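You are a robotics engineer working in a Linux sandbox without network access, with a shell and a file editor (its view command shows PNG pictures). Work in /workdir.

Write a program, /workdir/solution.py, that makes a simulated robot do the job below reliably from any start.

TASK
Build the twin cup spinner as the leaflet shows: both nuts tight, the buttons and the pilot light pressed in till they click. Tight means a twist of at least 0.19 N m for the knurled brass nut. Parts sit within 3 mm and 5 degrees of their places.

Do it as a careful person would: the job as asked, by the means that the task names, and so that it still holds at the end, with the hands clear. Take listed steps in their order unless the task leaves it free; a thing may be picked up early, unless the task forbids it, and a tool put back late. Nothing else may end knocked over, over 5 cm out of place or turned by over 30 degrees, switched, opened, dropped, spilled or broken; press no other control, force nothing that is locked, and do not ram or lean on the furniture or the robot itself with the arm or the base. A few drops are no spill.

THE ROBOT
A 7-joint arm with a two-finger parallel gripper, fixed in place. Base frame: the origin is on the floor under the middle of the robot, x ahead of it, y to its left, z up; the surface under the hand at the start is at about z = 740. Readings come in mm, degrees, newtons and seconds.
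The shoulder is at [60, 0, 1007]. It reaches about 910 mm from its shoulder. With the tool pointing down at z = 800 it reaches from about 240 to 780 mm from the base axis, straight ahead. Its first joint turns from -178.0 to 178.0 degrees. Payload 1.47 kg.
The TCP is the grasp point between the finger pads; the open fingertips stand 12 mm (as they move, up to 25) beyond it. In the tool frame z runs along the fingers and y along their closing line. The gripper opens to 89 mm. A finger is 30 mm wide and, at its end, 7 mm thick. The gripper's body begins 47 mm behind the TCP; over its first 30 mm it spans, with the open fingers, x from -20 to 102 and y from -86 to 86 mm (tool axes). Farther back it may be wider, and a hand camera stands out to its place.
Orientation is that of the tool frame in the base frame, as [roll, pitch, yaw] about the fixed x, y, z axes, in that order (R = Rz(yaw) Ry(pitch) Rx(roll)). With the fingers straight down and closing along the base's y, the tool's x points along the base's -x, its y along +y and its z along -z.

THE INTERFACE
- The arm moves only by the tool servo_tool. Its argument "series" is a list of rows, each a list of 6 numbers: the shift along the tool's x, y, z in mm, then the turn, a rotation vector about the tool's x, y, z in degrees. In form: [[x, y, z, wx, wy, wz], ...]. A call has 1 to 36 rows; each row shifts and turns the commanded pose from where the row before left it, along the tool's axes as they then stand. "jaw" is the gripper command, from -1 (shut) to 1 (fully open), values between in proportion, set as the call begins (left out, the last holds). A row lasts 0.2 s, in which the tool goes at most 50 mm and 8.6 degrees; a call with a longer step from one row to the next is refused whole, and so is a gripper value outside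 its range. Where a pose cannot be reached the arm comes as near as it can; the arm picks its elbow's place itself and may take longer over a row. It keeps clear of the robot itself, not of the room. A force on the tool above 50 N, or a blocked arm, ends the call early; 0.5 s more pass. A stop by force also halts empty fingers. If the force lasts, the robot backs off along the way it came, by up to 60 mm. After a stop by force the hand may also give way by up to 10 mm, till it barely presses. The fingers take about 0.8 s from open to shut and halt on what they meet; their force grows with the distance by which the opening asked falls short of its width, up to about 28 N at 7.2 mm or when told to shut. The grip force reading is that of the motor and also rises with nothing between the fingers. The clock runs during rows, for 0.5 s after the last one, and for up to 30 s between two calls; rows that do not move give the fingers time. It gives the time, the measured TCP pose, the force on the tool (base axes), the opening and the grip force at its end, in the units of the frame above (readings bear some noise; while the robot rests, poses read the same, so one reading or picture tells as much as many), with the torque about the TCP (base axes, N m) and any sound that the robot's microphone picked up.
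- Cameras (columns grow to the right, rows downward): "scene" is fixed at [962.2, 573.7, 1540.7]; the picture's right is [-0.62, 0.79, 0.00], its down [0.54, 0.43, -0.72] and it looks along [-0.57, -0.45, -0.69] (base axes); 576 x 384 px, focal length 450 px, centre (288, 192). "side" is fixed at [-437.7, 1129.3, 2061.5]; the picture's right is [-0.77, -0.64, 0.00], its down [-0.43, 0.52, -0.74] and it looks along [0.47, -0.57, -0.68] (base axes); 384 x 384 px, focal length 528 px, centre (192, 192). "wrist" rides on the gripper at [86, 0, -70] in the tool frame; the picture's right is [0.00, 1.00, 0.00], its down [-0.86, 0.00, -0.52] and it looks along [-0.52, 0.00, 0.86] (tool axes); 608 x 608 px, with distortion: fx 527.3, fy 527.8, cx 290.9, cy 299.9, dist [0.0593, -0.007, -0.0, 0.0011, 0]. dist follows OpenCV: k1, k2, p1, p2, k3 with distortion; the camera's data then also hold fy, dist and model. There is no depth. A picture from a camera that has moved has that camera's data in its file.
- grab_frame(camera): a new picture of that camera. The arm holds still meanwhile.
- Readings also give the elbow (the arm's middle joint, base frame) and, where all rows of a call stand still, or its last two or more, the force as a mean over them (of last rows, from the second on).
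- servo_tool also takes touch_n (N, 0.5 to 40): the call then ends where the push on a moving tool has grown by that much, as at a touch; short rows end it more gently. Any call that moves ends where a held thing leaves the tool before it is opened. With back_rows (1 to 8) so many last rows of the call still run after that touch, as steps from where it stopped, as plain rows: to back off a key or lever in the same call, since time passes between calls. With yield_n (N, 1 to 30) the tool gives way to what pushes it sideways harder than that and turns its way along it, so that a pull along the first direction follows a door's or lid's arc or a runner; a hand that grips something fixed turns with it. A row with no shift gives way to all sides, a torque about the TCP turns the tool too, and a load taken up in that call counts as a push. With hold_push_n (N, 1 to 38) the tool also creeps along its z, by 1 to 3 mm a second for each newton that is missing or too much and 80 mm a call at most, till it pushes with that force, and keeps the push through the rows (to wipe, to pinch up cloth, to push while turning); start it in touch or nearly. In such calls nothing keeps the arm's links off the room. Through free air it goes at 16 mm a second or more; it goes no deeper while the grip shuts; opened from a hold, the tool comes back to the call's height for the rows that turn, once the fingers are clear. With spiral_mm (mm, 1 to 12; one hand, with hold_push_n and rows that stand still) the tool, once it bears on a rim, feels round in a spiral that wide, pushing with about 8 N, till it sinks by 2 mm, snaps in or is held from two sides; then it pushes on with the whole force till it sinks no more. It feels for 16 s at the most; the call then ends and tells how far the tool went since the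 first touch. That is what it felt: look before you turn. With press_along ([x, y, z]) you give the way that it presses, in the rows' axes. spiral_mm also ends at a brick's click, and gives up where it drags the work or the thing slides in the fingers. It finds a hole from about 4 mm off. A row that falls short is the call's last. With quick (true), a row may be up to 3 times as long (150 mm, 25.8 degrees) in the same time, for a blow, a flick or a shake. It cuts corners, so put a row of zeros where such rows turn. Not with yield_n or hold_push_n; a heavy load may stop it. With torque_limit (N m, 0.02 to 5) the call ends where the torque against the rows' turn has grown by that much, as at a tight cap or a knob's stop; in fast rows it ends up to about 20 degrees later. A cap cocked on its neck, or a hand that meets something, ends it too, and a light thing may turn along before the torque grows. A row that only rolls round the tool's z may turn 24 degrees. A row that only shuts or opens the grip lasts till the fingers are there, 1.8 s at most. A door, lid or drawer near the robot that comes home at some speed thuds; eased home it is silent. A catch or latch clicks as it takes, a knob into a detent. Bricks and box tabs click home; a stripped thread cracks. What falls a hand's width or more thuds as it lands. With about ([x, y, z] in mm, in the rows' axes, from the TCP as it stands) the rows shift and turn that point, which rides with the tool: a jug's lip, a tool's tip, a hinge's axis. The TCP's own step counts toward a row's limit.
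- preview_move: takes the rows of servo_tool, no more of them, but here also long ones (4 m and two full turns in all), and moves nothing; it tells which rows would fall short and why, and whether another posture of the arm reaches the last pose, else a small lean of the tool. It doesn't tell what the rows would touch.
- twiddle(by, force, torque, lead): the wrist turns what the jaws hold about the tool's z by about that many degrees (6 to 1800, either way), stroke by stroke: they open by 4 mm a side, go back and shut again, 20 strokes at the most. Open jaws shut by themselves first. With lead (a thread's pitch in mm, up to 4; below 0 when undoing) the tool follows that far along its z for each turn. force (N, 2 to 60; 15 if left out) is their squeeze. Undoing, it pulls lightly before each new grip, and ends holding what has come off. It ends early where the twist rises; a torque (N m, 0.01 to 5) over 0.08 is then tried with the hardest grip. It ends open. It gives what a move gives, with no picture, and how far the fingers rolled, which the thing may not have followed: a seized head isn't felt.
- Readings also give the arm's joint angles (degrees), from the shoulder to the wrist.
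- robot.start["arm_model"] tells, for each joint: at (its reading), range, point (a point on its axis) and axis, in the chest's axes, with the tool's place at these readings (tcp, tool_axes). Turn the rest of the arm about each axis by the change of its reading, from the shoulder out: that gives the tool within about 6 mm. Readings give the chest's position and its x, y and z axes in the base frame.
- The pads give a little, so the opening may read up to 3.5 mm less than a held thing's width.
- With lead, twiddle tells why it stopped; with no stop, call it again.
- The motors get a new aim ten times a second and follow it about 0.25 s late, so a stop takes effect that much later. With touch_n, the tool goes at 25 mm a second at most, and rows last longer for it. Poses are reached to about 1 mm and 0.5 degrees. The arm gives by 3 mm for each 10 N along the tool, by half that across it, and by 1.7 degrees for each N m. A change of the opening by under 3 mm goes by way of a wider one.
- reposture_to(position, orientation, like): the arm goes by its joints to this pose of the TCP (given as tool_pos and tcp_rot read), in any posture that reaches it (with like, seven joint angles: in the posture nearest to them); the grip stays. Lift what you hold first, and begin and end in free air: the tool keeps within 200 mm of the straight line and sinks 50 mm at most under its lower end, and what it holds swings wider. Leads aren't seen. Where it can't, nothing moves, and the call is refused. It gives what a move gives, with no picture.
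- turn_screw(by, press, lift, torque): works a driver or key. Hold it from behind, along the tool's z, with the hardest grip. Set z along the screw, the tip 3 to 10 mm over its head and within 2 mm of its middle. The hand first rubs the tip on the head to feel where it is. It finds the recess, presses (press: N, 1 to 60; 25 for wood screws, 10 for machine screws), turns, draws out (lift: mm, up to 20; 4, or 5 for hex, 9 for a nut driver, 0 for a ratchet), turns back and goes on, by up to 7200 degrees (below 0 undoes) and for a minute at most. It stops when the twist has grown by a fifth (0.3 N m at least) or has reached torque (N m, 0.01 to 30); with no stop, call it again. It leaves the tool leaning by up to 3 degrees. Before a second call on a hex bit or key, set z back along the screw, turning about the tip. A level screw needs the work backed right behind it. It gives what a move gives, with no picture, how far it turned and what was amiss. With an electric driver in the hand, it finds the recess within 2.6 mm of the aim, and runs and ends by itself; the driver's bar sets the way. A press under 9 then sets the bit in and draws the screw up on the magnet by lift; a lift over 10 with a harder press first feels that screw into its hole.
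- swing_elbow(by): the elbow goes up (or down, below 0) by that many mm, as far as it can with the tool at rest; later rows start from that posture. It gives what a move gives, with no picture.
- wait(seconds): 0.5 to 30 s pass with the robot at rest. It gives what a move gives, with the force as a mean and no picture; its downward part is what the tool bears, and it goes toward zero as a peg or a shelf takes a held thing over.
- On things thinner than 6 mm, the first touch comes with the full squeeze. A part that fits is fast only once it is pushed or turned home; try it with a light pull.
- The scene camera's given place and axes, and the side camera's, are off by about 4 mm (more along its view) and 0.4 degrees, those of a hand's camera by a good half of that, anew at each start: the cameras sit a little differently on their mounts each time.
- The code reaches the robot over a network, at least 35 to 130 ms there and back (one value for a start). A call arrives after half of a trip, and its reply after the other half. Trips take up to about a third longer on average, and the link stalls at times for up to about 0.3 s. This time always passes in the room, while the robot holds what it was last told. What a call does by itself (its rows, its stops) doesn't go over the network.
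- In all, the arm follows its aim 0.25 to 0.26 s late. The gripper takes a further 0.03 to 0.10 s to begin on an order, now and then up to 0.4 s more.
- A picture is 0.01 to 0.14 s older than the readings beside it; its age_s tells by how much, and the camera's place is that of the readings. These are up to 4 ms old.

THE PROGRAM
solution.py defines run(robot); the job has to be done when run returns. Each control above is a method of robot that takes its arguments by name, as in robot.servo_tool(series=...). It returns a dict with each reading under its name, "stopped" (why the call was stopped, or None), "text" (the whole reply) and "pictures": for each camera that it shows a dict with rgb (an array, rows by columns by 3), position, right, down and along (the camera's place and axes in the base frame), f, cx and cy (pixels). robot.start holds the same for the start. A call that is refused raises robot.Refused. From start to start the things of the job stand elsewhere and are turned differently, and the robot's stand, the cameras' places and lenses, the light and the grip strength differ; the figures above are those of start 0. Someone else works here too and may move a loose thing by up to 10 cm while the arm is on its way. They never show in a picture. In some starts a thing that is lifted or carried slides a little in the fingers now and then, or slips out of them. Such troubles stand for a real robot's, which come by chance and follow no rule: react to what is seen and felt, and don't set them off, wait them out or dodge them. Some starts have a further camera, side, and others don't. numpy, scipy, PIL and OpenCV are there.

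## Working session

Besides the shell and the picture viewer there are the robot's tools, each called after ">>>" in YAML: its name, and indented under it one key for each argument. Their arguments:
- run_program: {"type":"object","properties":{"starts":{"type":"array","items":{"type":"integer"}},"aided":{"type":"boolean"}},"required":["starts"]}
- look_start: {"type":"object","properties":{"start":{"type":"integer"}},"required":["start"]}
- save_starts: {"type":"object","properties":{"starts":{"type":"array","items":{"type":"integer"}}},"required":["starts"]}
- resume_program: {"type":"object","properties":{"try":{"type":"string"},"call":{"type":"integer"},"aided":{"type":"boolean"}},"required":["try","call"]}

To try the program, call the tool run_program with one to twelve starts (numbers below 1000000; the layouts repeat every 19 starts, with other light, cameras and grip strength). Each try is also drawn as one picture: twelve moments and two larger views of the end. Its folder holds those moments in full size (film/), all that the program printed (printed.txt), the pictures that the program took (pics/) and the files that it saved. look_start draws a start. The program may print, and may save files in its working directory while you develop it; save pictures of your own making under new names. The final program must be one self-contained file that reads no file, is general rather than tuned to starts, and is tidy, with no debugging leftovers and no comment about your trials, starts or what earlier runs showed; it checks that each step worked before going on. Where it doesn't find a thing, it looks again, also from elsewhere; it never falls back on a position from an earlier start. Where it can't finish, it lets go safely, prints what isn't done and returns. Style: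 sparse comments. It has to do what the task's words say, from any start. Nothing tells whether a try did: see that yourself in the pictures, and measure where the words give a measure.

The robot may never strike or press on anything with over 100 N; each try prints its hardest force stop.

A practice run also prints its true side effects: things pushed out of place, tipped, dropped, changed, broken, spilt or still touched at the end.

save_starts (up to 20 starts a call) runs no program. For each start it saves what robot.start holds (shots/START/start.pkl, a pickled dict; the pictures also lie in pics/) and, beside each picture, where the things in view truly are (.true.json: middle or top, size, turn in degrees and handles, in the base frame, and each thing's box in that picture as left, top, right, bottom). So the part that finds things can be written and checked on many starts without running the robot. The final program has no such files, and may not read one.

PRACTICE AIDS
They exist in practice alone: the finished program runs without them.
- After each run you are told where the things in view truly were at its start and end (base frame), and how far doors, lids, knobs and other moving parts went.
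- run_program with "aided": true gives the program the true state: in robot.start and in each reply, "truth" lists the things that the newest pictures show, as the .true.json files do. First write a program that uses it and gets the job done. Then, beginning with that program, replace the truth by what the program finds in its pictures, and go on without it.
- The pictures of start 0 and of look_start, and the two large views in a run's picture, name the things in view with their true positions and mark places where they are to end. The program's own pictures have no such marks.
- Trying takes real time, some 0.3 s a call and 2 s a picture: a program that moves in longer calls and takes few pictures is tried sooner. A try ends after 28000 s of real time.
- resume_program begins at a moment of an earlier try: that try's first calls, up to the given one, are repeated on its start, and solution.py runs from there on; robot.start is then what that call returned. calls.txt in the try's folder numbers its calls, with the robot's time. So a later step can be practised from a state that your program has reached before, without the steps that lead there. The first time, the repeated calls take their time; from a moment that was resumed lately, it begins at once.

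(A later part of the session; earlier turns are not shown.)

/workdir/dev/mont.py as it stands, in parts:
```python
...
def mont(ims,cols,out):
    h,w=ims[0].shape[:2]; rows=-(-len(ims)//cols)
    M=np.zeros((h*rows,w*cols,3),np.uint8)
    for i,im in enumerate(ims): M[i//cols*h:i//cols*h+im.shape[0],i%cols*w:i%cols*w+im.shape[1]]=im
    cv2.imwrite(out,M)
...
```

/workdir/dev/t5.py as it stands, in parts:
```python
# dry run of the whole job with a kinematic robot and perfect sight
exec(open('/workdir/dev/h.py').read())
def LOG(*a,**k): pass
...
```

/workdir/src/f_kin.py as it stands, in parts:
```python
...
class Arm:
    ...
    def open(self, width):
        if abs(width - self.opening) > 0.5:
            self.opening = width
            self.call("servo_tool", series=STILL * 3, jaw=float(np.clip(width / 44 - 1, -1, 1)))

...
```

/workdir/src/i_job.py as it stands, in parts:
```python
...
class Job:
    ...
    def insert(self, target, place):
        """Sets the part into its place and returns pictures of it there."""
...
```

View /workdir/runs/024_start89/film.png

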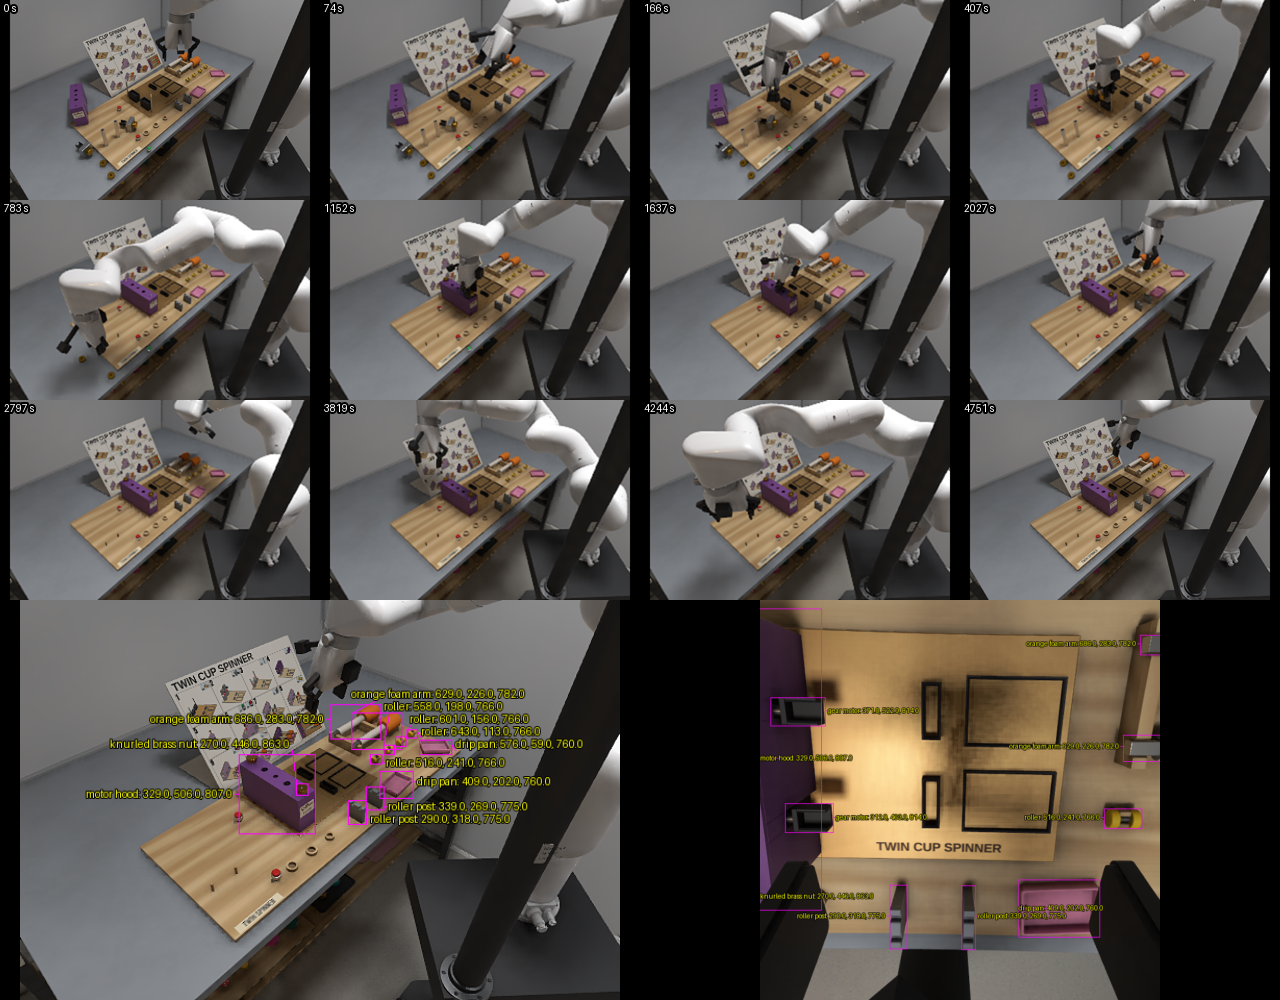

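```bash
cd /workdir && cat src/f_kin.py src/g_bench.py
```

```text
# ---------------------------------------------------------------- the arm

STRAIGHT_ELBOW = 23


class Kinematics:
    def __init__(self, start):
        model = start["arm_model"]
        chest = pose(start["chest position"], np.array(start["chest axes"], float).T)
        self.at = np.radians(model["at"])
        self.low, self.high = np.radians(model["range"]).T
        self.points = apply(chest, model["point"])
        self.axes = unit(np.array(model["axis"]) @ chest[:3, :3].T)
        axes = np.array(model["tool_axes"], float)
        self.tool = chest @ pose(model["tcp"], frame_yz(axes[1], axes[2]))

    def forward(self, q):
        """Tool poses, joint points and joint axes for rows of joint angles."""
        n = len(q)
        R, p = np.tile(np.eye(3), (n, 1, 1)), np.zeros((n, 3))
        points, axes = np.zeros((n, 7, 3)), np.zeros((n, 7, 3))
        for j, (point, axis) in enumerate(zip(self.points, self.axes)):
            points[:, j], axes[:, j] = R @ point + p, R @ axis
            K = np.cross(np.eye(3), axis)
            a = (q[:, j] - self.at[j])[:, None, None]
            R = R @ (np.eye(3) + np.sin(a) * K + (1 - np.cos(a)) * (K @ K))
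            p = points[:, j] - R @ point
        T = np.tile(np.eye(4), (n, 1, 1))
        T[:, :3, :3], T[:, :3, 3] = R, p
        return T @ self.tool, points, axes

    def elbow_up(self, goals):
        wrist = goals[:, :3, 3] - 245 * goals[:, :3, 2] - self.points[0]
        q = np.tile(np.radians([0.0, 10, 0, 105, 0, 65, 0]), (len(goals), 1))
        q[:, 0] = np.arctan2(wrist[:, 1], wrist[:, 0])
        D = self.forward(q)[0][:, :3, :3].transpose(0, 2, 1) @ goals[:, :3, :3]
        q[:, 6] = np.arctan2(D[:, 1, 0] - D[:, 0, 1], D[:, 0, 0] + D[:, 1, 1])
        return q

    def solve(self, goals, seed=None, spare=4):
        """Joint angles for tool poses, and which of the poses are reached with some degrees to spare."""
        goals = np.array(goals, float).reshape(-1, 4, 4)
        q = self.elbow_up(goals) if seed is None else np.array(np.broadcast_to(seed, (len(goals), 7)))
        low, high = self.low + np.radians(spare), self.high - np.radians(spare)
        low[3], high[3] = np.radians(STRAIGHT_ELBOW + 2 * spare), self.high[3] - np.radians(spare / 4)
        ease = np.array([1, 1, 0.35, 1, 1, 1, 1])
        for _ in range(22):
            T, points, axes = self.forward(q)
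            miss = np.hstack([(goals[:, :3, 3] - T[:, :3, 3]) / 300,
                              rotvec(goals[:, :3, :3] @ T[:, :3, :3].transpose(0, 2, 1))])
            if np.abs(miss).max() < 5e-4:
                break
            J = np.concatenate([np.cross(axes, T[:, None, :3, 3] - points) / 300, axes], 2) * ease[:, None]
            step = (J @ np.linalg.solve(J.transpose(0, 2, 1) @ J + 1e-3 * np.eye(6), miss[..., None]))[..., 0] * ease
            step *= np.minimum(1, 0.5 / np.maximum(np.abs(step).max(1, keepdims=True), 1e-9))
            q = np.clip(q + step, low, high)
        return q, (np.abs(miss).max(1) < 4e-3) & (np.abs(q[:, 2]) < np.radians(60))

    def strain(self, q):
        """Grows as joints near their limits, the elbow or the wrist straightens or the arm turns back toward the mast."""
        spare = np.degrees(np.minimum(q - self.low, self.high - q))
        shoulder, _, _, elbow, _, wrist, roll = np.degrees(q)
        return np.maximum(0, [*(14 - spare), (50 - elbow) / 2, 20 - wrist, (shoulder - 90) / 2, abs(roll) / 25]).sum()

    def underside(self, q):
        """Points on the lower side of the forearm and the wrist."""
        T, points, _ = self.forward(q)
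        chain = np.concatenate([np.linspace(points[:, 3], points[:, 5], 8, axis=1),
                                np.linspace(points[:, 5], T[:, :3, 3] - 180 * T[:, :3, 2], 3, axis=1)], 1)
        around = 62 * unit([d for d in itertools.product((-1, 0, 1), (-1, 0, 1), (-1, 0)) if any(d)])
        return (chain[:, :, None] + around).reshape(len(q), -1, 3)


STILL = [[0.0] * 6]


class Trouble(Exception):
    """A step went wrong and may be tried anew."""


class Refusal(Trouble):
    """The robot did not take a call."""


def between(a, b, share):
    spin = Rotation.from_rotvec(share * rotvec(b[:3, :3] @ a[:3, :3].T)).as_matrix()
    return pose(a[:3, 3] + share * (b[:3, 3] - a[:3, 3]), spin @ a[:3, :3])


def gap(a, b):
    return norm(b[:3, 3] - a[:3, 3]), np.degrees(norm(rotvec(b[:3, :3] @ a[:3, :3].T)))


def paced(path, step):
    """One pose for each row along a path, easing in and out."""
    lengths = [max(d / step, a / min(8.0, step / 3.5), 1e-6) for d, a in map(gap, path, path[1:])]
    ends, marks = np.r_[0, np.cumsum(lengths)], [0.0]
    while marks[-1] < ends[-1]:
        marks.append(marks[-1] + min(1, 0.25 + 0.5 * np.sqrt(min(marks[-1], ends[-1] - marks[-1]))))
    places = np.interp(np.array(marks[1:]) * ends[-1] / marks[-1], ends, np.arange(len(path))) - 1e-9
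    return [between(path[int(at)], path[int(at) + 1], at % 1) for at in places]


def as_rows(poses):
    steps = [inv(a) @ b for a, b in zip(poses, poses[1:])]
    return [[*D[:3, 3].tolist(), *np.degrees(rotvec(D[:3, :3])).tolist()] for D in steps]


class Arm:
    """The robot, moved by poses of the work frame."""

    def __init__(self, robot):
        self.robot, self.reading = robot, robot.start
        self.kinematics = Kinematics(robot.start)
        self.camera = Camera(robot.start["pictures"]["wrist"], self.measured)
        self.commanded = self.measured
        self.opening = 88.0
        self.heard = ""

    @property
    def measured(self):
        return pose(self.reading["tool_pos"], Rotation.from_euler("xyz", self.reading["tcp_rot"], degrees=True).as_matrix())

    @property
    def tool(self):
        return inv(self.camera.work) @ self.measured

    @property
    def aim(self):
        return inv(self.camera.work) @ self.commanded

    @property
    def shoulder(self):
        return apply(inv(self.camera.work), self.kinematics.points[0])

    @property
    def joints(self):
        return np.radians(self.reading["joint angles"])

    @property
    def width(self):
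        return self.reading["width"]

    @property
    def holding(self):
        return self.width > 1.2

    def height_over(self, T):
        return self.tool[2, 3] - T[2, 3]

    def solve(self, poses, **options):
        return self.kinematics.solve(self.camera.work @ np.array(poses), **options)

    def poses(self, q):
        return inv(self.camera.work) @ self.kinematics.forward(q)[0]

    def underside(self, q):
        return apply(inv(self.camera.work), self.kinematics.underside(q))

    def ask(self, control, **arguments):
        try:
            return getattr(self.robot, control)(**arguments)
        except self.robot.Refused as refusal:
            raise Refusal(f"{control} was refused: {refusal}")

    def can_follow(self, path):
        return "fall short" not in self.ask("preview_move", series=as_rows([self.aim, *path]))["text"]

    def call(self, control, **arguments):
        self.reading = self.ask(control, **arguments)
        self.heard += self.reading["text"]
        return self.reading["stopped"]

    def feel(self, control, **arguments):
        """A call in which the robot finds its own way."""
        stopped = self.call(control, **arguments)
        self.commanded = self.measured
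        return stopped

    def follow(self, path, step, **options):
        poses = [self.commanded] + [self.camera.work @ T for T in paced([self.aim, *path], step)]
        for first in range(0, len(poses) - 1, 36):
            some = poses[first:first + 37]
            stopped = self.call("servo_tool", series=as_rows(some), **options)
            self.commanded = some[-1]
            if stopped and "as was asked" in stopped:
                way = unit(some[-1][:3, 3] - some[0][:3, 3])
                self.commanded = shifted(some[-1], way * (way @ (self.measured[:3, 3] - some[-1][:3, 3])))
                return True
            if stopped or gap(self.commanded, self.measured)[0] > 15:
                self.commanded = self.measured
                raise Trouble(stopped or "the arm fell short")
        return False

    def move(self, goal, step=20):
        if max(gap(self.aim, goal)) > 0.01:
            self.follow([goal], step)

    def home_in(self, goal, point):
        """Nudges the hand till a point that rides with it stands over its goal; the joints move in small steps."""
        for k in range(8):
            miss = (apply(goal, point) - apply(self.tool, point)) * (1, 1, 0)
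            if norm(miss) < 0.25 + 0.03 * k:
                break
            ahead = (apply(self.aim, point) - apply(goal, point)) * (1, 1, 0)
            lean = pose(point, turn(turn(Z, 137 * k) @ X, 0.12 * min(k, 1))) @ pose(-point)
            self.move(shifted(goal @ lean, 0.6 * (ahead + miss)))

    def touch(self, goal, force, step=1.0):
        """Goes straight toward the goal; tells whether it met something."""
        return self.follow([goal], step, touch_n=force)

    def bear_down(self, **options):
        self.feel("servo_tool", series=STILL * 10, hold_push_n=6, press_along=(-self.measured[2, :3]).tolist(), **options)

    def twist(self, degrees, limit):
        """Turns the hand clockwise about the vertical; tells whether the twist against it rose to the limit."""
        down = -self.commanded[2, :3]
        stopped = self.call("servo_tool", series=[[0, 0, 0, *(4 * down).tolist()]] * (degrees // 4), torque_limit=limit)
        self.commanded = self.measured if stopped else self.commanded @ pose(R=turn(down, degrees))
        if stopped and "torque grew" not in stopped:
            raise Trouble(stopped)
        return bool(stopped)

    def open(self, width):
        if abs(width - self.opening) > 0.5:
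            self.opening = width
            self.call("servo_tool", series=STILL * 3, jaw=float(np.clip(width / 44 - 1, -1, 1)))

    def reposture(self, q):
        T = self.kinematics.forward(q[None])[0][0]
        self.call("reposture_to", position=T[:3, 3].tolist(), like=np.degrees(q).tolist(),
                  orientation=Rotation.from_matrix(T[:3, :3]).as_euler("xyz", degrees=True).tolist())
        self.commanded = T
        if self.reading["stopped"]:
            self.commanded = self.measured
            raise Trouble(self.reading["stopped"])

    def pursue(self, leg):
        """Goes through rows of joint angles: at once, else by halves, and at last by the tool's path."""
        try:
            self.reposture(leg[-1])
        except Refusal:
            LOG("refused", self.reading["joint angles"], np.degrees(leg[-1]).round(), len(leg))
            if not self.can_follow(self.poses(leg)):
                raise
            if len(leg) <= 3:
                return self.follow(self.poses(leg), 25)
            for half in np.array_split(leg, 2):
                self.pursue(half)

    def picture(self):
        self.call("wait", seconds=0.5)
        return View(self.robot.grab_frame(camera="wrist")["pictures"]["wrist"], self.camera, self.measured, self.width)


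# ---------------------------------------------------------------- the bench

class Relief:
    """Heights over the work frame, one for each square millimetre."""
    CORNER = np.array([-450, -750])

    def __init__(self, z=None):
        self.z = np.full((950, 1600), TABLE, np.float32) if z is None else z

    def plus(self, things):
        z = self.z.copy()
        for shape, T in things:
            cloud = apply(T, shape.cloud)[:, :2] - self.CORNER
            (i, j), (k, l) = np.clip([cloud.min(0) - 4, cloud.max(0) + 5], 0, z.shape).astype(int)
            if k > i and l > j:
                z[i:k, j:l] = np.maximum(z[i:k, j:l], self.top(shape, T.tobytes(), i, j, k, l))
        return Relief(z)

    @staticmethod
    @functools.lru_cache(80)
    def top(shape, T, i, j, k, l):
        back, far = inv(np.frombuffer(T).reshape(4, 4)), 1e5
        cells = np.mgrid[i:k, j:l, 0:1].reshape(3, -1).T + np.r_[Relief.CORNER, 0.0]
        eye = cells.mean(0) + far * Z
        rays = unit(cells - eye)
        depth = [shape.cast(apply(back, eye), some @ back[:3, :3].T)[0] for some in np.array_split(rays, len(rays) // 20000 + 1)]
        return (far + np.concatenate(depth) * rays[:, 2]).reshape(k - i, l - j).astype(np.float32)

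    def grown(self, margin):
        size = 2 * margin + 1
        kernel = cv2.getStructuringElement(cv2.MORPH_ELLIPSE if margin < 7 else cv2.MORPH_RECT, (size, size))
        return Relief(cv2.dilate(self.z, kernel))

    def under(self, points):
        cell = np.clip(np.rint(points[..., :2]).astype(int) - self.CORNER, 0, np.array(self.z.shape) - 1)
        return self.z[cell[..., 0], cell[..., 1]]

    def room(self, points):
        """How far the points could sink before they touch."""
        return (points[..., 2] - self.under(points)).min(-1)


def on_table(p, margin=-12):
    return (np.abs(p[..., 0] - 84) < 316 - margin) & (np.abs(p[..., 1]) < 685 - margin)


def to_middle(p):
    """The shortest step to the middle of the bench, from where a fallen part will hardly roll off or out of reach."""
    return np.clip(p, (-90, -320, -np.inf), (-20, 360, np.inf)) - p


def stain(view, stuff, speck):
    """Where the picture, at half its size, has a colour."""
    mask = likeness(stuff, view.smooth[::2, ::2] * view.camera.gain) > 0.5
    return cv2.morphologyEx(mask.astype(np.uint8), cv2.MORPH_OPEN, np.ones((speck, speck)))


def blobs(view, stuff):
    """Middles and areas, in pixels, of the patches of a colour."""
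    mask, found = stain(view, stuff, 2), {}
    for gap in (3, 13) if stuff == "yellow" else (3,):
        _, _, stats, middles = cv2.connectedComponentsWithStats(cv2.morphologyEx(mask, cv2.MORPH_CLOSE, np.ones((gap, gap))))
        found.update({tuple(np.round(2 * m - 1)): 4 * row[4] for m, row in zip(middles[1:], stats[1:]) if row[4] > 8})
    return [(np.array(middle), area) for middle, area in found.items()]


class Search:
    """Looks for parts of one kind in some pictures, among things whose places are known."""

    def __init__(self, kind, views, others):
        self.kind, self.shape, self.views, self.others = kind, kind.shape, views, others
        self.ground = Relief().plus(others)
        self.support = self.ground.plus([(RACKS, np.eye(4))])
        self.found = []

    def landed(self, T, ray, floor=0):
        """The pose slid along a line of sight till it rests on something near the floor's height."""
        cloud = apply(T, self.shape.cloud[::3])
        shift = ray * (floor + TABLE - cloud[:, 2].min()) / ray[2]
        for _ in range(2):
            ground = self.ground.under(cloud + shift)
            shift += ray * np.max((ground - cloud[:, 2] - shift[2])[ground < floor + 60], initial=0) / ray[2]
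        return shifted(T, shift)

    def floor(self, view, middle):
        """The height of the hood's top where a pixel shows something on it, and that of the board elsewhere."""
        top = self.ground.under(view.at_height(middle, 108))[0]
        return top if top > 90 else 0

    def by_colour(self, view, stuff, middle, pixels):
        shape, ray, floor = self.shape, view.rays(middle)[0], self.floor(view, middle)
        spot = view.at_height(middle, floor + 6)[0]
        size = pixels * (norm(spot - view.eye) / view.focal[0]) ** 2 * (ray @ view.T[:3, 2]) ** 3
        whole = (shape.stuff[shape.skin_of] == stuff).sum() * (1.6 * shape.pitch) ** 2
        taken = self.others + [(shape, T) for score, T in self.found if score > 0.45]
        if not (on_table(spot) and 0.03 < size / whole < 1.1 and view.shows(spot[None], taken)[0]):
            return []
        guesses = []
        for R in self.kind.attitudes:
            points, stuffs, area = facing(shape, pose(spot, R), view)
            mark = stuffs == stuff
            if 0.4 < area[mark].sum() / size < 4:
                T = self.landed(pose(2 * spot - np.average(points[mark], 0, area[mark]), R), ray, floor)
                colours = view.colours(view.project(points + T[:3, 3] - spot))
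                cover = min(1, area[mark].sum() / size * (norm(spot - view.eye) / norm(T[:3, 3] - view.eye)) ** 2)
                guesses.append((cover * blend([colouring(shape, colours, stuffs, area)]), T))
        return best(guesses, 30)

    def by_top(self, view, up):
        """Slides the outline of the part's top over the picture, rectified at that height."""
        shape, R = self.shape, swing(up, Z)
        points, tangents = (a @ R.T for a in shape.outline(400 * up, 1 / view.focal[0])[:2])
        level = np.median(points[:, 2])
        points, tangents = (a[np.abs(points[:, 2] - level) < 12] for a in (points, tangents))
        height = level - (shape.cloud @ up).min() - 3
        n = 400 if shape.radius < 45 else 256 if shape.radius < 60 else 200
        step = 1.3 * (view.eye[2] - height) / n
        cells = np.mgrid[0:n, 0:n, 0:1][..., 0].transpose(1, 2, 0) - np.array([n / 2, n / 2, 0])
        plane = view.at_height(view.size / 2, height)[0] + step * cells
        uv = view.project(plane)
        image = cv2.GaussianBlur(view.colours(uv), (0, 0), 0.6)
        slope = cv2.Sobel(image, -1, 0, 1) + 1j * cv2.Sobel(image, -1, 1, 0)
        field = (slope ** 2).sum(2) * ((uv > 2) & (uv < view.size - 3)).all(2)
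        spectrum = fft2(field / (np.abs(field) + (0.25 * (image[..., 1] + 40)) ** 2))
        spectrum *= np.exp(-14 * np.add.outer(fftfreq(n) ** 2, fftfreq(n) ** 2)).astype(np.float32)
        same = sum(angle(S @ up, up) < 1 for S in self.kind.turns)
        count = 1 if same > 4 else int(2.2 * norm(points[:, :2], axis=1).max() / step / same)
        top, yaws = np.zeros((n, n), np.float32), np.zeros((n, n))
        for yaw in np.arange(count) * 360 / same / count:
            template = np.zeros((n, n), np.complex64)
            i, j = np.rint((points @ turn(Z, yaw).T)[:, :2] / step).astype(int).T % n
            template[i, j] = -(tangents @ turn(Z, yaw).T @ (1, 1j, 0)) ** 2
            score = ifft2(spectrum * fft2(template).conj()).real
            yaws[score > top], top = yaw, np.maximum(top, score)
        peaks = np.argwhere((top == cv2.dilate(top, np.ones((15, 15)))) & (top > 0))
        return [pose(plane[i, j] - level * Z, turn(Z, yaws[i, j]) @ R)
                for i, j in best([(top[i, j], (i, j)) for i, j in peaks], 5)]

    def by_hull(self, stuff):
        """Fits the part's box, however it leans, to how far its colour reaches toward each side of the pictures."""
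        ways, cloud, extents = np.array(SPIN)[:, :2, 0], self.shape.cloud, []
        corners = list(itertools.product(*zip(cloud.min(0), cloud.max(0))))
        for view in self.views:
            _, labels, stats, middles = cv2.connectedComponentsWithStats(stain(view, stuff, 3))
            for k in np.flatnonzero(stats[1:, 4] > 5000) + 1:
                uv = 2 * np.argwhere(labels == k)[:, ::-1]
                rim = uv[(uv @ ways.T).argmax(0)]
                free = view.shows(view.at_height(rim + 10 * ways, 50))
                extents.append((view, rim[free], ways[free], 2 * middles[k]))

        def miss(d):
            return np.concatenate([(view.project(apply(small_pose(d), corners)) @ ways.T).max(0) - (rim * ways).sum(1)
                                   for view, rim, ways, _ in extents])
        for view, _, _, middle in extents[:1]:
            fits = [least_squares(miss, np.r_[view.at_height(middle, 60)[0], spin], x_scale=np.repeat([50, 1], 3),
                                  loss="soft_l1", max_nfev=40) for spin in Rotation.random(40, 0).as_rotvec()]
            self.try_out(view, [small_pose(d) @ pose(R=R) for d in best([(-found.cost, found.x) for found in fits], 8)
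                                for R in SAME + self.kind.lookalikes], 8)

    def clashes(self, T):
        """Whether a part at T would reach into a known thing, or be the same as one."""
        cloud = apply(T, self.shape.cloud[::4])
        return any(np.mean(shape.distance(apply(inv(at), cloud)) < (1 if shape is self.shape else -1.5)) > 0.12
                   for shape, at in self.others if norm(T[:3, 3] - at[:3, 3]) < shape.radius + self.shape.radius)

    def rating(self, T):
        if not on_table(T[:3, 3]) or self.clashes(T):
            return 0.0
        floating, views = max(0, self.support.room(apply(T, self.shape.cloud)) - 2), self.facing(T)
        return agreement(self.shape, T, views, self.others) / (1 + (floating / 12) ** 2) * (1 if views[1:] else 0.75)

    def facing(self, T):
        return [view for view in self.views if view.shows(apply(T, self.shape.edge[::5])).mean() > 0.3]

    def exposed(self, T):
        """Whether a part at T would show well in two of the pictures."""
        return sum(view.shows(apply(T, self.shape.edge[::5]), self.others).mean() > 0.4 for view in self.views) > 1

    def try_out(self, view, guesses, count):
        rough = [(agreement(self.shape, T, [view], self.others, 5), T) for T in guesses if on_table(T[:3, 3])]
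        for T in best([guess for guess in rough if guess[0] > 0.15], count):
            T = fit(self.shape, T, [view], (6, 6, 2, 6, 6, 15), (8, 4), self.others)
            T = fit(self.shape, T, self.facing(T) or [view], (4, 4, 5, 10, 10, 10), (9, 5, 3, 2), self.others)
            self.found.append((self.rating(T), T))

    def refined(self, T):
        return fit(self.shape, T, self.views, (6, 6, 6, 15, 15, 15), (14, 8, 4, 2), self.others)

    def settle(self, guess):
        """The best pose near a guess, its rating, and by how much it beats its lookalikes."""
        kind, shape = self.kind, self.shape
        T = self.refined(guess)
        self.found.append((self.rating(T), T))
        self.run(1)
        T = best([row for row in self.found if gap(row[1], guess)[0] < 20 + shape.radius / 2] or self.found, 1)[0]
        for _ in range(2):
            rivals = [self.refined(T @ pose(R=R)) for R in [np.eye(3), *kind.lookalikes]]
            ratings = [self.rating(T) for T in rivals]
            if ratings[0] == max(ratings):
                break
            T = rivals[np.argmax(ratings)]
        rivals = [(rating, T) for rating, T in zip(ratings, rivals) if rating >= 0.6 * max(ratings)]
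        leads = [(min([duel(shape, (T, other), self.views, self.others) for _, other in rivals
                       if kind.apart(other, T)[1] > 12], default=99) + 20 * (rating - max(ratings)), T) for rating, T in rivals]
        lead, T = max(leads, key=lambda row: row[0])
        if gap(kind.levelled(T), T)[1] < 1 + 80 / shape.radius:
            T = fit(shape, kind.levelled(T), self.views, (2, 2, 2, 0.01, 0.01, 3), (3, 2), self.others)
        return T, self.rating(T), lead

    def distinct(self, least):
        kept = []
        for score, T in sorted(self.found, key=lambda row: -row[0]):
            cloud = apply(T, self.shape.cloud[::3])
            if score > least and all(np.mean(self.shape.distance(apply(inv(at), cloud)) < 1) < 0.08 for _, at in kept):
                kept.append((score, T))
        return kept

    def run(self, count):
        for stuff in self.kind.marks:
            patches = [(-norm(middle - view.size * (0.5, 0.42)), (view, stuff, middle, pixels))
                       for view in self.views for middle, pixels in blobs(view, stuff)]
            for patch in best(patches, 150):
                if len(self.distinct(0.45)) < count:
                    self.try_out(patch[0], self.by_colour(*patch), 6)
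        for up in self.kind.rests if self.kind.flat_top else ():
            if len(self.distinct(0.45)) < count:
                for view in (view for view in self.views if angle(view.T[:3, 2], -Z) < 28):
                    guesses = [self.landed(T, unit(T[:3, 3] - view.eye)) for T in self.by_top(view, up)]
                    self.try_out(view, guesses, 3)
        if self.kind is hood and not self.distinct(0.45):
            self.by_hull("purple")
        return self.distinct(0.05)[:count + 1]


def in_fingers(kind, grasp, view):
    """How a part sits in the fingers, where it may have slid, and how well the picture bears that out."""
    shape, tool = kind.close_up, view.tool
    firm = fit(shape, tool @ grasp, [view], (1, 0.3, 1, 0.5, 2, 0.5), (12, 6, 3), axes=tool[:3, :3])
    slides = [tool @ pose((x, 0, z + 15), turn(Y, pitch)) @ pose(-15 * Z) @ grasp
              for x in range(-12, 13, 4) for z in range(-8, 13, 4) for pitch in (-20, -8, 0, 8, 20)]
    slides = [fit(shape, T, [view], (4, 0.3, 4, 0.5, 8, 0.5), (18, 10, 5, 3), axes=tool[:3, :3])
              for T in [firm] + best([(agreement(shape, T, [view], reach=10), T) for T in slides], 6)]
    score, T = max(((agreement(shape, T, [view], reach=3), T) for T in slides), key=lambda row: row[0])
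    as_it_was = agreement(shape, firm, [view], reach=3)
    if score > (0.95 if gap(firm, tool @ grasp)[0] > 1.3 else 1.25) * as_it_was:
        return inv(tool) @ kind.nearest(T, firm), score
    return inv(tool) @ firm, as_it_was
```

```bash
cd /workdir && cat src/h_plan.py
```

```text
# ---------------------------------------------------------------- planning

TUCKED = np.radians([np.nan, -25, 0, 128, 0, 77, np.nan])

# Fingertip poses for pushing a thing at the origin along x: upright, leaning past a wall, and raking from afar.
PUSHERS = ([pose(-15 * X, S @ FLIP) for S in HALF]
           + [pose(-7 * X, S @ QUARTERS[1] @ FLIP) @ pose(8 * X, turn(Y, -15)) for S in HALF]
           + [pose(-back * X, turn(Y, lean + 180)) @ pose(15 * X) for lean, back in ((25, 8), (40, 16), (40, 38))])

Option = collections.namedtuple("Option", "cost opening T")
Move = collections.namedtuple("Move", "start grip opening target final")


class Planner:
    """Chooses grips, viewpoints and ways over a relief, and over a ceiling where it can; shunned poses have failed."""

    def __init__(self, arm, relief, shunned, ceiling=TABLE):
        self.arm, self.relief, self.shunned = arm, relief, shunned
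        self.tight, self.easy, self.near, self.wide = (relief.grown(margin) for margin in (1, 4, 8, 20))
        self.lofty = Relief(np.maximum(self.wide.z, ceiling))

    def jaws(self, T, width, least):
        """The cost of having the hand at a pose, and the widest opening that it has room for."""
        if self.near.room(apply(T, PALM_SWEPT)) > 4:
            for cost, relief, play in ((0, self.easy, 18), (4, self.easy, 10), (12, self.easy, 6),
                                       (20, self.tight, 10), (32, self.tight, 6)):
                play = min(play, 88 - round(width))
                if relief.room(apply(T, swept(round(width), play))) > least:
                    return cost, width + play
        return np.inf, 0

    def distrust(self, poses):
        return sum(50 * (norm((poses - T)[:, :3, 3], axis=1) < 30) * (norm((poses - T)[:, :3, :3], axis=(1, 2)) < 0.5)
                   for T in self.shunned)

    def rate(self, poses, widths, rise, least=0.8):
        """Costs (infinite where the hand cannot go) and openings for tool poses."""
        lean = np.degrees(np.arccos(np.clip(-poses[:, 2, 2], -1, 1)))
        slope = np.degrees(np.arcsin(np.clip(np.abs(poses[:, 2, 1]), 0, 1)))
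        lowest = (poses[:, 2, 3] + fingertip(widths) * poses[:, 2, 2] - 15 * np.abs(poses[:, 2, 0])
                  - (widths / 2 + 7) * np.abs(poses[:, 2, 1]))
        costs, openings = np.full(len(poses), np.inf), np.zeros(len(poses))
        rows = np.flatnonzero((lean < 62) & (lowest > TABLE + least))
        if len(rows):
            q, reached = self.arm.solve(poses[rows])
            for nearby in (poses[rows] @ pose(-STANDOFF * Z), pose(rise * Z) @ poses[rows]):
                reached &= self.arm.solve(nearby, seed=q, spare=2)[1]
            reached &= self.wide.room(self.arm.underside(q)) > 10
            for i, joints in zip(rows[reached], q[reached]):
                cost, openings[i] = self.jaws(poses[i], widths[i], least)
                costs[i] = cost + 0.5 * lean[i] + slope[i] * (0.5 if slope[i] < 36 else 3) + self.arm.kinematics.strain(joints)
        return costs + self.distrust(poses), openings

    def options(self, kind, T, grips, rise=70, least=0.8):
        """For each grip that suits a part at T: its cost, the opening, and the part's pose turned to match."""
        turned = np.array([T @ pose(R=S) for S in kind.turns])
        poses = np.array([turned @ grip.T for grip in grips.values()]).reshape(-1, 4, 4)
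        widths = np.repeat([grip.width for grip in grips.values()], len(turned))
        costs, openings = (a.reshape(-1, len(turned)) for a in self.rate(poses, widths, rise, least))
        return {key: Option(row.min(), opening[row.argmin()], turned[row.argmin()])
                for key, row, opening in zip(grips, costs, openings) if row.min() < np.inf}

    def leeway(self):
        """How far level ground reaches around each place."""
        z = self.relief.z
        level = (cv2.morphologyEx(z, cv2.MORPH_GRADIENT, np.ones((3, 3))) < 0.5) & (z < 1)
        level &= on_table(np.dstack(np.indices(z.shape)) + Relief.CORNER, 0)
        return Relief(cv2.distanceTransform(level.astype(np.uint8), cv2.DIST_L2, 5))

    def free_spots(self, cloud, turns, origin, away):
        """Level places well within reach, at least away mm from the origin, and the turns in which a part fits there."""
        radius = norm(cloud[:, :2], axis=1).max()
        spots = np.mgrid[-200:220:5, -500:620:5, 0:1].reshape(3, -1).T.astype(float)
        spots[:, 2], room = self.relief.under(spots), self.leeway.under(spots)
        air = Relief(cv2.distanceTransform((self.relief.z < 25).astype(np.uint8), cv2.DIST_L2, 5)).under(spots)
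        reach, trip = (norm((spots - p)[:, :2], axis=1) for p in (self.arm.shoulder, origin))
        score = (np.minimum(room, radius + 60) + 0.6 * np.minimum(air, 140) - 0.06 * trip
                 - 0.3 * np.abs(reach - 490) - np.maximum(0, reach - 680) - 0.25 * norm(to_middle(spots), axis=1))
        score[(room < min(radius, 30) + 8) | (trip < away)] = -np.inf
        while score.max() > -np.inf:
            spot = spots[score.argmax()]
            spins = [S for S in turns if self.leeway.under(spot + cloud @ S.T).min() > 7]
            if spins:
                yield spot, spins
            score[norm(spots - spot, axis=1) < (50 if spins else 25)] = -np.inf

    @staticmethod
    def usable(kind, up, grips):
        """The grips that suit a part lying on open ground with this side up."""
        ups = up @ kind.turns
        floor = (kind.shape.cloud @ up).min()

        def suits(grip):
            x, y, z, height = (ups @ grip.T[:3]).T
            palm = height - 47 * z + np.minimum(104 * x, -22 * x) - 86 * np.abs(y)
            tips = height + fingertip(grip.width) * z - 15 * np.abs(x) - (grip.width / 2 + 10) * np.abs(y)
            return np.any((z < -0.48) & (palm > floor + 4) & (tips > floor + 0.3))
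        return {key: grip for key, grip in grips.items() if suits(grip)}

    def staging(self, kind, up, tilt, takes, onward, *whence):
        """A move to a free spot, where the part settles from a tilt with this side up, ready for an onward grip."""
        grips = self.usable(kind, tilt @ up, {key: kind.grips[key] for key in takes})
        grips = {key: grips[key] for key in best([(-takes[key].cost - grips[key].cost, key) for key in grips], 12)}
        onward, R = self.usable(kind, up, onward), swing(up, Z) @ tilt.T
        cloud = kind.shape.cloud @ R.T
        sink = (cloud[:, 2].min() - (kind.shape.cloud @ up).min()) * Z
        turns = SAME if kind.round and abs(R[2, 2]) > 0.99 else SPIN[::2]
        for spot, spins in itertools.islice(self.free_spots(cloud, turns, *whence), 12 if grips else 0):
            moves, rated = [], []
            for S in spins:
                target = pose(spot - cloud[:, 2].min() * Z, S @ R)
                puts = self.options(kind, target, grips, least=0.3)
                costs = {key: takes[key].cost + puts[key].cost + grips[key].cost for key in puts}
                moves += [(costs[key], key, puts[key].T, shifted(target @ pose(R=tilt), sink))
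                          for key in sorted(costs, key=costs.get)[:1]]
            for cost, key, target, settled in sorted(moves, key=lambda row: row[0]):
                if len(rated) < 4:
                    further = [option.cost + onward[k].cost for k, option in self.options(kind, settled, onward).items()]
                    rated += [(-cost - min(further), (key, target))] if further else []
            if rated:
                return best(rated, 1)[0]
        return None

    def transfer(self, kind, T, place=None):
        """The next move that brings a part nearer to its place, or else out of the way."""
        def move(key, target, final):
            return Move(takes[key].T, every[key], takes[key].opening, target, final)

        onward = every = dict(enumerate(kind.grips))
        takes = self.options(kind, T, every)
        if place and takes:
            fitting = {key: grip for key, grip in every.items()
                       if grip.cost < MAKESHIFT and (kind is not nut or grip.T[2, 2] < -0.9 and grip.cost < 6)}
            puts = self.options(kind, place.goal, fitting, place.entry + 25, least=0.3)
            for key in best([(-takes[key].cost - puts[key].cost - every[key].cost, key) for key in takes if key in puts], 1):
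                return move(key, puts[key].T, True)
            onward = {key: every[key] for key in puts}
        rests = list(kind.rests)
        while rests and onward and takes:
            nearer = [up for up in rests if self.usable(kind, up, onward)]
            for tilt, up in itertools.product(kind.tilts, nearer):
                staged = self.staging(kind, up, tilt, takes, onward, T[:3, 3], 0 if place else 170)
                if staged:
                    return move(*staged, False)
            rests = [up for up in rests if not any(up is done for done in nearer)]
            onward = {key: grip for tilt, up in itertools.product(kind.tilts, nearer)
                      for key, grip in self.usable(kind, tilt @ up, every).items()}
        return None

    def vacant(self, kind, T):
        return on_table(T[:3, 3], 25) and self.relief.room(apply(T, kind.shape.cloud)) > -1.5

    def shoves(self, kind, T):
        """Strokes of the shut fingers against a part, each with where it should slide to, the most promising first."""
        cloud = kind.shape.cloud @ T[:3, :3].T
        spread = np.mean(norm(cloud[:, :2], axis=1) ** 2)
        beside = Planner(self.arm, self.relief.plus([(kind.shape, T)]), self.shunned)
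        shares, found = (0, -0.75, 0.75) if kind.shape.radius > 30 else (0,), []
        for S, share, length in itertools.product(SPIN[::2], shares, (30, 40 + kind.shape.radius / 2)):
            ahead, aside, _ = (cloud @ S).T
            offset = share * (aside.max() if share > 0 else -aside.min())
            contact = T[:3, 3] + S @ (ahead[np.abs(aside - offset) < 10].min(), offset, 0)
            moved = T
            for _ in range(5):
                lever = np.cross(Z, apply(moved @ inv(T), contact) - moved[:3, 3])
                spin = length / 5 * lever @ S[:, 0] / (spread + lever @ lever)
                moved = pose(moved[:3, 3] + length / 5 * S[:, 0] - spin * lever, turn(Z, np.degrees(spin)) @ moved[:3, :3])
            if not self.vacant(kind, moved):
                continue
            strokes = []
            for pusher in PUSHERS:
                stroke = np.array([pose(contact + s * S[:, 0], S) @ pusher @ pose(-fingertip(0) * Z)
                                   for s in np.linspace(-14, length, 5)])
                stroke[:, 2, 3] += 2 - min(self.easy.room(apply(at, swept(0, 6))) for at in stroke)
                cost = self.rate(stroke, np.zeros(5), STANDOFF)[0].max() + beside.rate(stroke[:1], np.zeros(1), STANDOFF)[0][0]
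                if cost < np.inf and apply(stroke[0], fingers(0).edge)[:, 2].min() < T[2, 3] + cloud[:, 2].max() - 6:
                    strokes.append((-cost, stroke[[0, -1]]))
            promise = self.leeway.under(moved[:3, 3]) - 0.3 * abs(norm((moved[:3, 3] - self.arm.shoulder)[:2]) - 490)
            found += [(promise, (stroke, moved)) for stroke in best(strokes, 1)]
        return best(found, len(found))

    def headroom(self, relief, poses, q, load=()):
        hand = np.vstack([fingers(round(max(self.arm.width, 0))).edge[::2], PALM.cloud[::2], *load])
        points = hand @ poses[:, :3, :3].transpose(0, 2, 1) + poses[:, None, :3, 3]
        return min(relief.room(points).min(), relief.room(self.arm.underside(q)).min())

    def inland(self, load):
        """The pose nearest to the middle of the bench that a load can go to straight and low."""
        start, ends = self.arm.aim, []
        for yaw in (0, -25, 25, -50, 50):
            poses = np.linspace(start, shifted(start, turn(Z, yaw) @ to_middle(start[:3, 3])), 16)
            for T, q, reached in zip(poses, *self.arm.solve(poses, seed=self.arm.joints)):
                if not reached or q[5] < np.radians(15) or self.headroom(self.near, T[None], q[None], load) < 8:
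                    break
                ends.append((-norm(to_middle(T[:3, 3])) - 0.4 * gap(start, T)[0], T))
        return best(ends, 1)[0] if ends else start

    def ladder(self, T, heights, seed):
        """A pose raised to each of the heights, or as far as the arm reaches, with its joint angles."""
        poses = np.array([T] + [shifted(T, max(0, height - T[2, 3]) * Z) for height in heights])
        q, reached = self.arm.solve(poses, seed=seed, spare=1)
        return [(poses[k], q[k]) for k in np.cumsum(np.cumprod(reached[1:]))]

    def way(self, goal, load):
        """A pose over the start, and legs of evenly turning joint angles from there to one over the goal."""
        arm, start = self.arm, self.arm.aim
        low = min(start[2, 3], goal[2, 3])
        if not load and norm((goal - start)[:2, 3]) > 200:
            low = max(low, 160)
        heights = low + np.array([0, 15, 30, 50, 70, 90, 110, 135, 160, 200, 250, 300])
        rungs = list(zip(self.ladder(start, heights, arm.joints), self.ladder(goal, heights, arm.solve([goal], spare=1)[0])))
        for relief, tuck, ((first, a), (_, b)) in itertools.product((self.lofty, self.wide, self.near), (0, 0.3, 1), rungs):
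            stops = [a, *(q + tuck * np.nan_to_num(TUCKED - q) for q in (a, b) if tuck), b]
            q = np.vstack([np.linspace(p, n, 25 + 24 * int(np.degrees(abs(n[0] - p[0])) / 55))[1:]
                           for p, n in zip(stops, stops[1:])])
            if self.headroom(relief, arm.poses(q), q, load) > 12:
                return first, q.reshape(-1, 24, 7)
        raise Trouble("there is no free way")

    def viewpoint(self, target, distances, slants, earlier=(), radius=0, broadside=(0, 0, 0)):
        """A tool pose that shows the target, near the present one and from a side not yet seen."""
        mount, outward = self.arm.camera.mount, heading(target - self.arm.shoulder)
        rows = list(itertools.product(enumerate(distances), range(-150, 151, 30), (-14, 0, 15, 31, 48, 66)))
        poses = np.array([pose(target, turn(Z, outward + yaw) @ turn(Y, -pitch) @ FLIP)
                          @ pose(-mount[:3, 3] - distance * mount[:3, :3] @ (0, -0.1, 1)) for (_, distance), yaw, pitch in rows])
        q, reached = self.arm.solve(poses)
        eyes = (poses @ mount)[:, :3, 3]
        sights = unit(eyes - target)
        slant = np.degrees(np.arccos(sights[:, 2]))
        lines = target + sights[:, None] * np.arange(radius + 8, 160, 3)[:, None]
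        cost = (np.array([12 * k for (k, _), _, _ in rows]) + np.degrees(np.abs(q - self.arm.joints)).max(1) / 8
                + 1.5 * np.abs(slant - np.clip(slant, *slants)) - 70 * np.minimum(np.abs(sights @ broadside), 0.5)
                + 80 * (self.near.room(lines) < 0) + self.distrust(poses))
        if earlier:
            cost -= [min(60, *(angle(sight, view.eye - target) for view in earlier))
                     + min(gap(T, view.tool)[1] for view in earlier) / 6 for sight, T in zip(sights, poses)]
        for relief, i in itertools.product((self.lofty, self.wide), np.flatnonzero(reached)[np.argsort(cost[reached])]):
            if self.headroom(relief, poses[i:i + 1], q[i:i + 1]) > 25:
                return poses[i]
        raise Trouble("there is no place to look from")
```

```bash
cd /workdir && cat dev/mont.py; cat runs/024_start89/pics/009_wrist.json; echo; grep -n -E "twiddle" runs/024_start89/calls.txt | head; awk '$2>1300 && $2<1900' runs/024_start89/calls.txt | grep -c grab; ls runs/024_start89/pics/*wrist.png | wc -l; grep -c grab_frame runs/024_start89/calls.txt; cut -d' ' -f4- runs/024_start89/calls.txt | sort | uniq -c
```

```text
import sys,pickle,numpy as np,cv2
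def load(f):
    if f.endswith('.pkl'): return pickle.load(open(f,'rb'))['pic']['rgb'][:,:,::-1].copy()
    return cv2.imread(f)
def mont(ims,cols,out):
    h,w=ims[0].shape[:2]; rows=-(-len(ims)//cols)
    M=np.zeros((h*rows,w*cols,3),np.uint8)
    for i,im in enumerate(ims): M[i//cols*h:i//cols*h+im.shape[0],i%cols*w:i%cols*w+im.shape[1]]=im
    cv2.imwrite(out,M)
if __name__=='__main__':
    mont([load(f) for f in sys.argv[3:]],int(sys.argv[2]),sys.argv[1])
{"position": [611.0, 247.6, 1082.6], "right": [-0.6522, -0.758, 0.0022], "down": [-0.5346, 0.4621, 0.7076], "along": [-0.5374, 0.4603, -0.7066], "f": 527.3, "cx": 290.9, "cy": 299.9, "fy": 527.8, "dist": [0.0593, -0.007, -0.0, 0.0011, 0], "model": "radial", "age_s": 0.046}
499:499 959.7 s twiddle
512:512 1038.8 s twiddle
528:528 1073.2 s twiddle
596:596 1230.9 s twiddle
612:612 1312.2 s twiddle
622:622 1351.5 s twiddle
70
753
752
    752 grab_frame
    755 reposture_to
    405 servo_tool
      6 twiddle
    772 wait
```

```bash
cd /workdir && cat > dev/pm.py <<'E'
"""pm.py RUNDIR t0 t1 [size] [cols]: montage of the wrist pictures between two times"""
import sys,glob,cv2,re
sys.path.insert(0,'/workdir/dev')
from mont import mont
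d='/workdir/runs/'+sys.argv[1]; t0,t1=map(float,sys.argv[2:4]); size=int(sys.argv[4]) if len(sys.argv)>4 else 304; cols=int(sys.argv[5]) if len(sys.argv)>5 else 5
pics=sorted(glob.glob(d+'/pics/*_wrist.png'),key=lambda f:int(f.split('/')[-1].split('_')[0]))[1:]
calls=[l.split() for l in open(d+'/calls.txt') if 'grab_frame' in l]
ims=[]
for f,c in zip(pics,calls):
    if t0<=float(c[1])<=t1:
        im=cv2.resize(cv2.imread(f),(size,size),interpolation=cv2.INTER_AREA)
        s=f"{f.split('/')[-1].split('_')[0]} c{c[0]} {float(c[1]):.0f}s"
        cv2.putText(im,s,(3,14),0,0.5,(0,0,0),3); cv2.putText(im,s,(3,14),0,0.5,(0,255,255),1); ims.append(im)
print(len(ims)); mont(ims,cols,'/tmp/pm.png')
E
python3 dev/pm.py 024_start89 1380 1720 228 7; awk '$2>1400 && $2<1720' runs/024_start89/calls.txt | awk '{printf "%s:%s:%s ",$1,$2,substr($4,1,3)}'
```

```text
25
654:1403.2:ser 655:1404.8:ser 656:1406.5:rep 657:1407.6:wai 658:1407.8:gra 659:1410.7:ser 660:1411.5:ser 661:1413.8:ser 662:1416.4:ser 663:1433.2:ser 664:1434.6:ser 665:1435.7:ser 666:1436.5:rep 667:1437.4:ser 668:1438.5:wai 669:1438.6:gra 670:1441.5:ser 671:1442.3:ser 672:1444.8:ser 673:1447.4:ser 674:1464.2:ser 675:1465.6:ser 676:1466.6:ser 677:1467.5:rep 678:1468.3:ser 679:1469.4:wai 680:1469.5:gra 681:1472.4:ser 682:1473.2:ser 683:1474.0:ser 684:1474.8:ser 685:1476.9:ser 686:1479.5:ser 687:1496.3:ser 688:1497.7:ser 689:1499.3:wai 690:1500.6:ser 691:1502.3:rep 692:1504.3:ser 693:1508.2:ser 694:1509.8:ser 695:1512.0:ser 696:1513.1:rep 697:1514.9:ser 698:1516.0:wai 699:1516.2:gra 700:1520.5:rep 701:1521.6:wai 702:1521.8:gra 703:1523.4:ser 704:1525.5:rep 705:1526.6:wai 706:1526.7:gra 707:1531.3:rep 708:1532.4:wai 709:1532.5:gra 710:1535.1:rep 711:1536.2:wai 712:1536.3:gra 713:1540.4:rep 714:1541.6:wai 715:1541.7:gra 716:1544.9:rep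 717:1546.1:ser 718:1547.2:wai 719:1547.3:gra 720:1551.2:rep 721:1552.3:wai 722:1552.4:gra 723:1558.1:ser 724:1559.4:rep 725:1560.6:wai 726:1560.7:gra 727:1564.0:ser 728:1565.6:ser 729:1567.8:ser 730:1568.9:wai 731:1569.0:gra 732:1572.6:ser 733:1574.6:ser 734:1576.7:rep 735:1577.8:ser 736:1578.9:wai 737:1579.0:gra 738:1581.8:ser 739:1582.7:ser 740:1583.5:ser 741:1585.9:ser 742:1588.5:ser 743:1605.3:ser 744:1606.7:ser 745:1607.7:ser 746:1608.6:rep 747:1609.5:ser 748:1610.6:wai 749:1610.7:gra 750:1613.5:ser 751:1614.3:ser 752:1615.1:ser 753:1615.9:ser 754:1618.0:ser 755:1620.5:ser 756:1637.4:ser 757:1638.8:ser 758:1639.8:ser 759:1640.8:rep 760:1641.6:ser 761:1642.7:wai 762:1642.8:gra 763:1645.5:ser 764:1646.3:ser 765:1647.1:ser 766:1647.9:ser 767:1648.8:ser 768:1649.6:ser 769:1652.0:ser 770:1654.6:ser 771:1671.4:ser 772:1672.8:ser 773:1674.4:wai 774:1675.7:ser 775:1678.7:rep 776:1680.9:ser 777:1684.5:ser 778:1686.2:ser 779:1688.4:ser 780:1689.5:rep 781:1691.5:ser 782:1692.7:wai 783:1692.8:gra 784:1697.3:rep 785:1698.4:wai 786:1698.5:gra 787:1704.1:ser 788:1705.8:rep 789:1706.9:wai 790:1707.0:gra 791:1708.5:rep 792:1709.6:wai 793:1709.8:gra 794:1712.4:rep 795:1713.5:wai 796:1713.7:gra 797:1716.1:rep 798:1717.2:wai 799:1717.3:gra 
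```

View /tmp/pm.png

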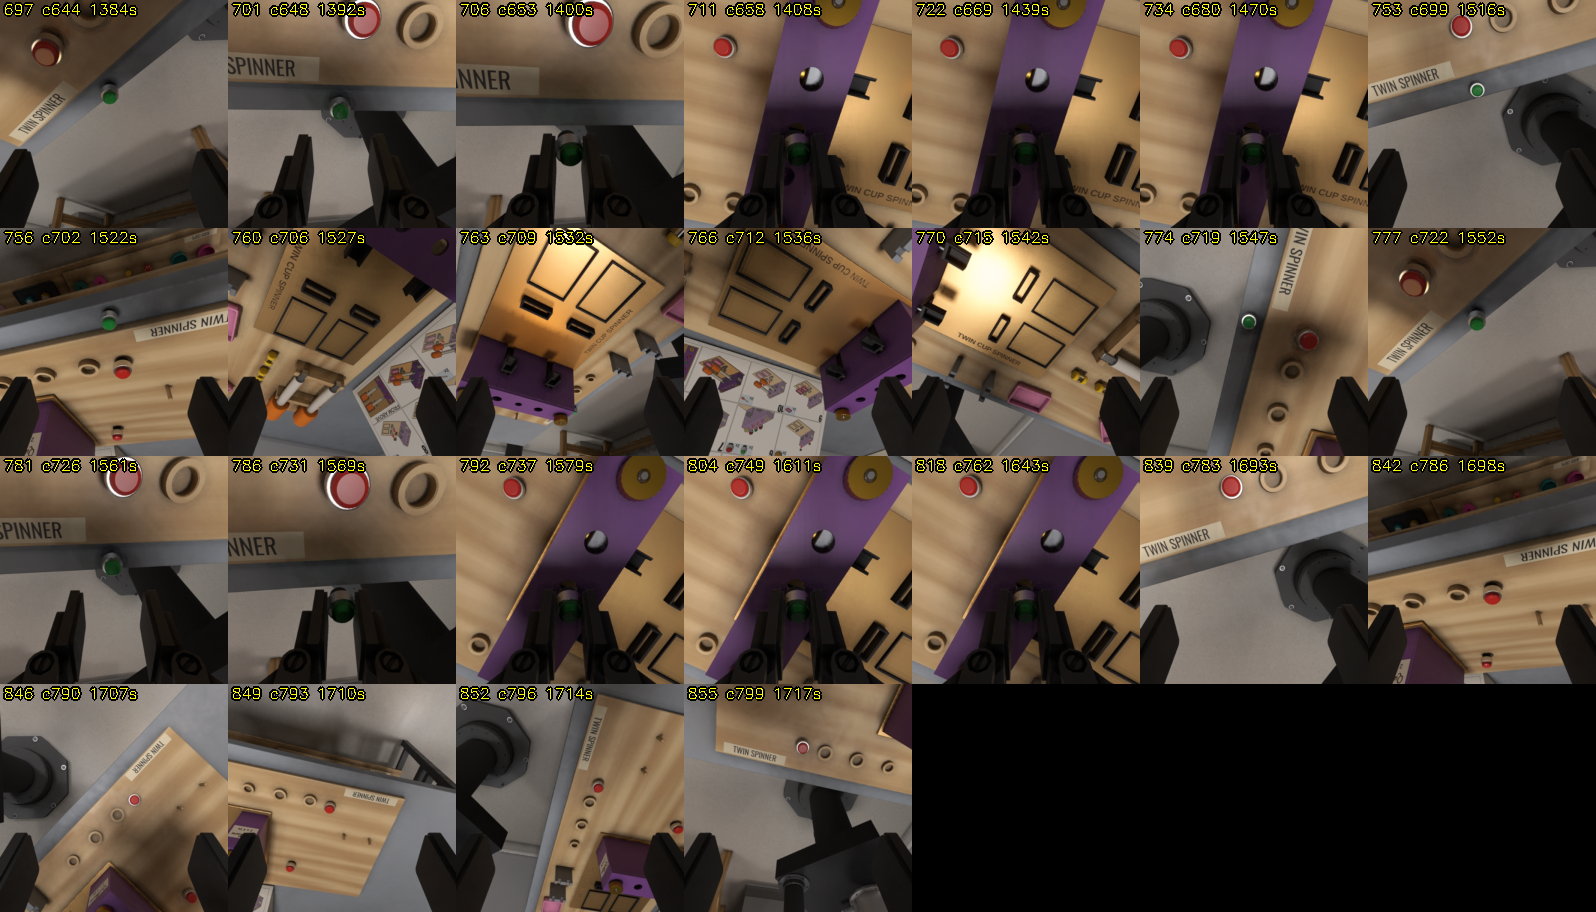

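```bash
cd /workdir && python3 dev/mont.py /tmp/a.png 3 runs/024_start89/pics/{701,706,711,781,786,792}_wrist.png; cat runs/024_start89/pics/{701,711,792}_wrist.json | tr '}' '\n' | cut -c1-170; python3 dev/pm.py 024_start92 330 520 228 7
```

```text
{"position": [104.8, 531.0, 891.7], "right": [0.7611, -0.6353, 0.131], "down": [-0.5984, -0.6098, 0.5196], "along": [-0.2502, -0.474, -0.8442], "f": 527.3, "cx": 290.9, "
{"position": [353.1, 546.8, 991.8], "right": [0.8639, -0.5036, 0.002], "down": [-0.4883, -0.8366, 0.2481], "along": [-0.1234, -0.2154, -0.9687], "f": 527.3, "cx": 290.9, 
{"position": [341.7, 550.8, 993.1], "right": [0.9654, -0.2607, 0.0006], "down": [-0.2536, -0.9387, 0.2335], "along": [-0.0604, -0.2256, -0.9724], "f": 527.3, "cx": 290.9,
53
```

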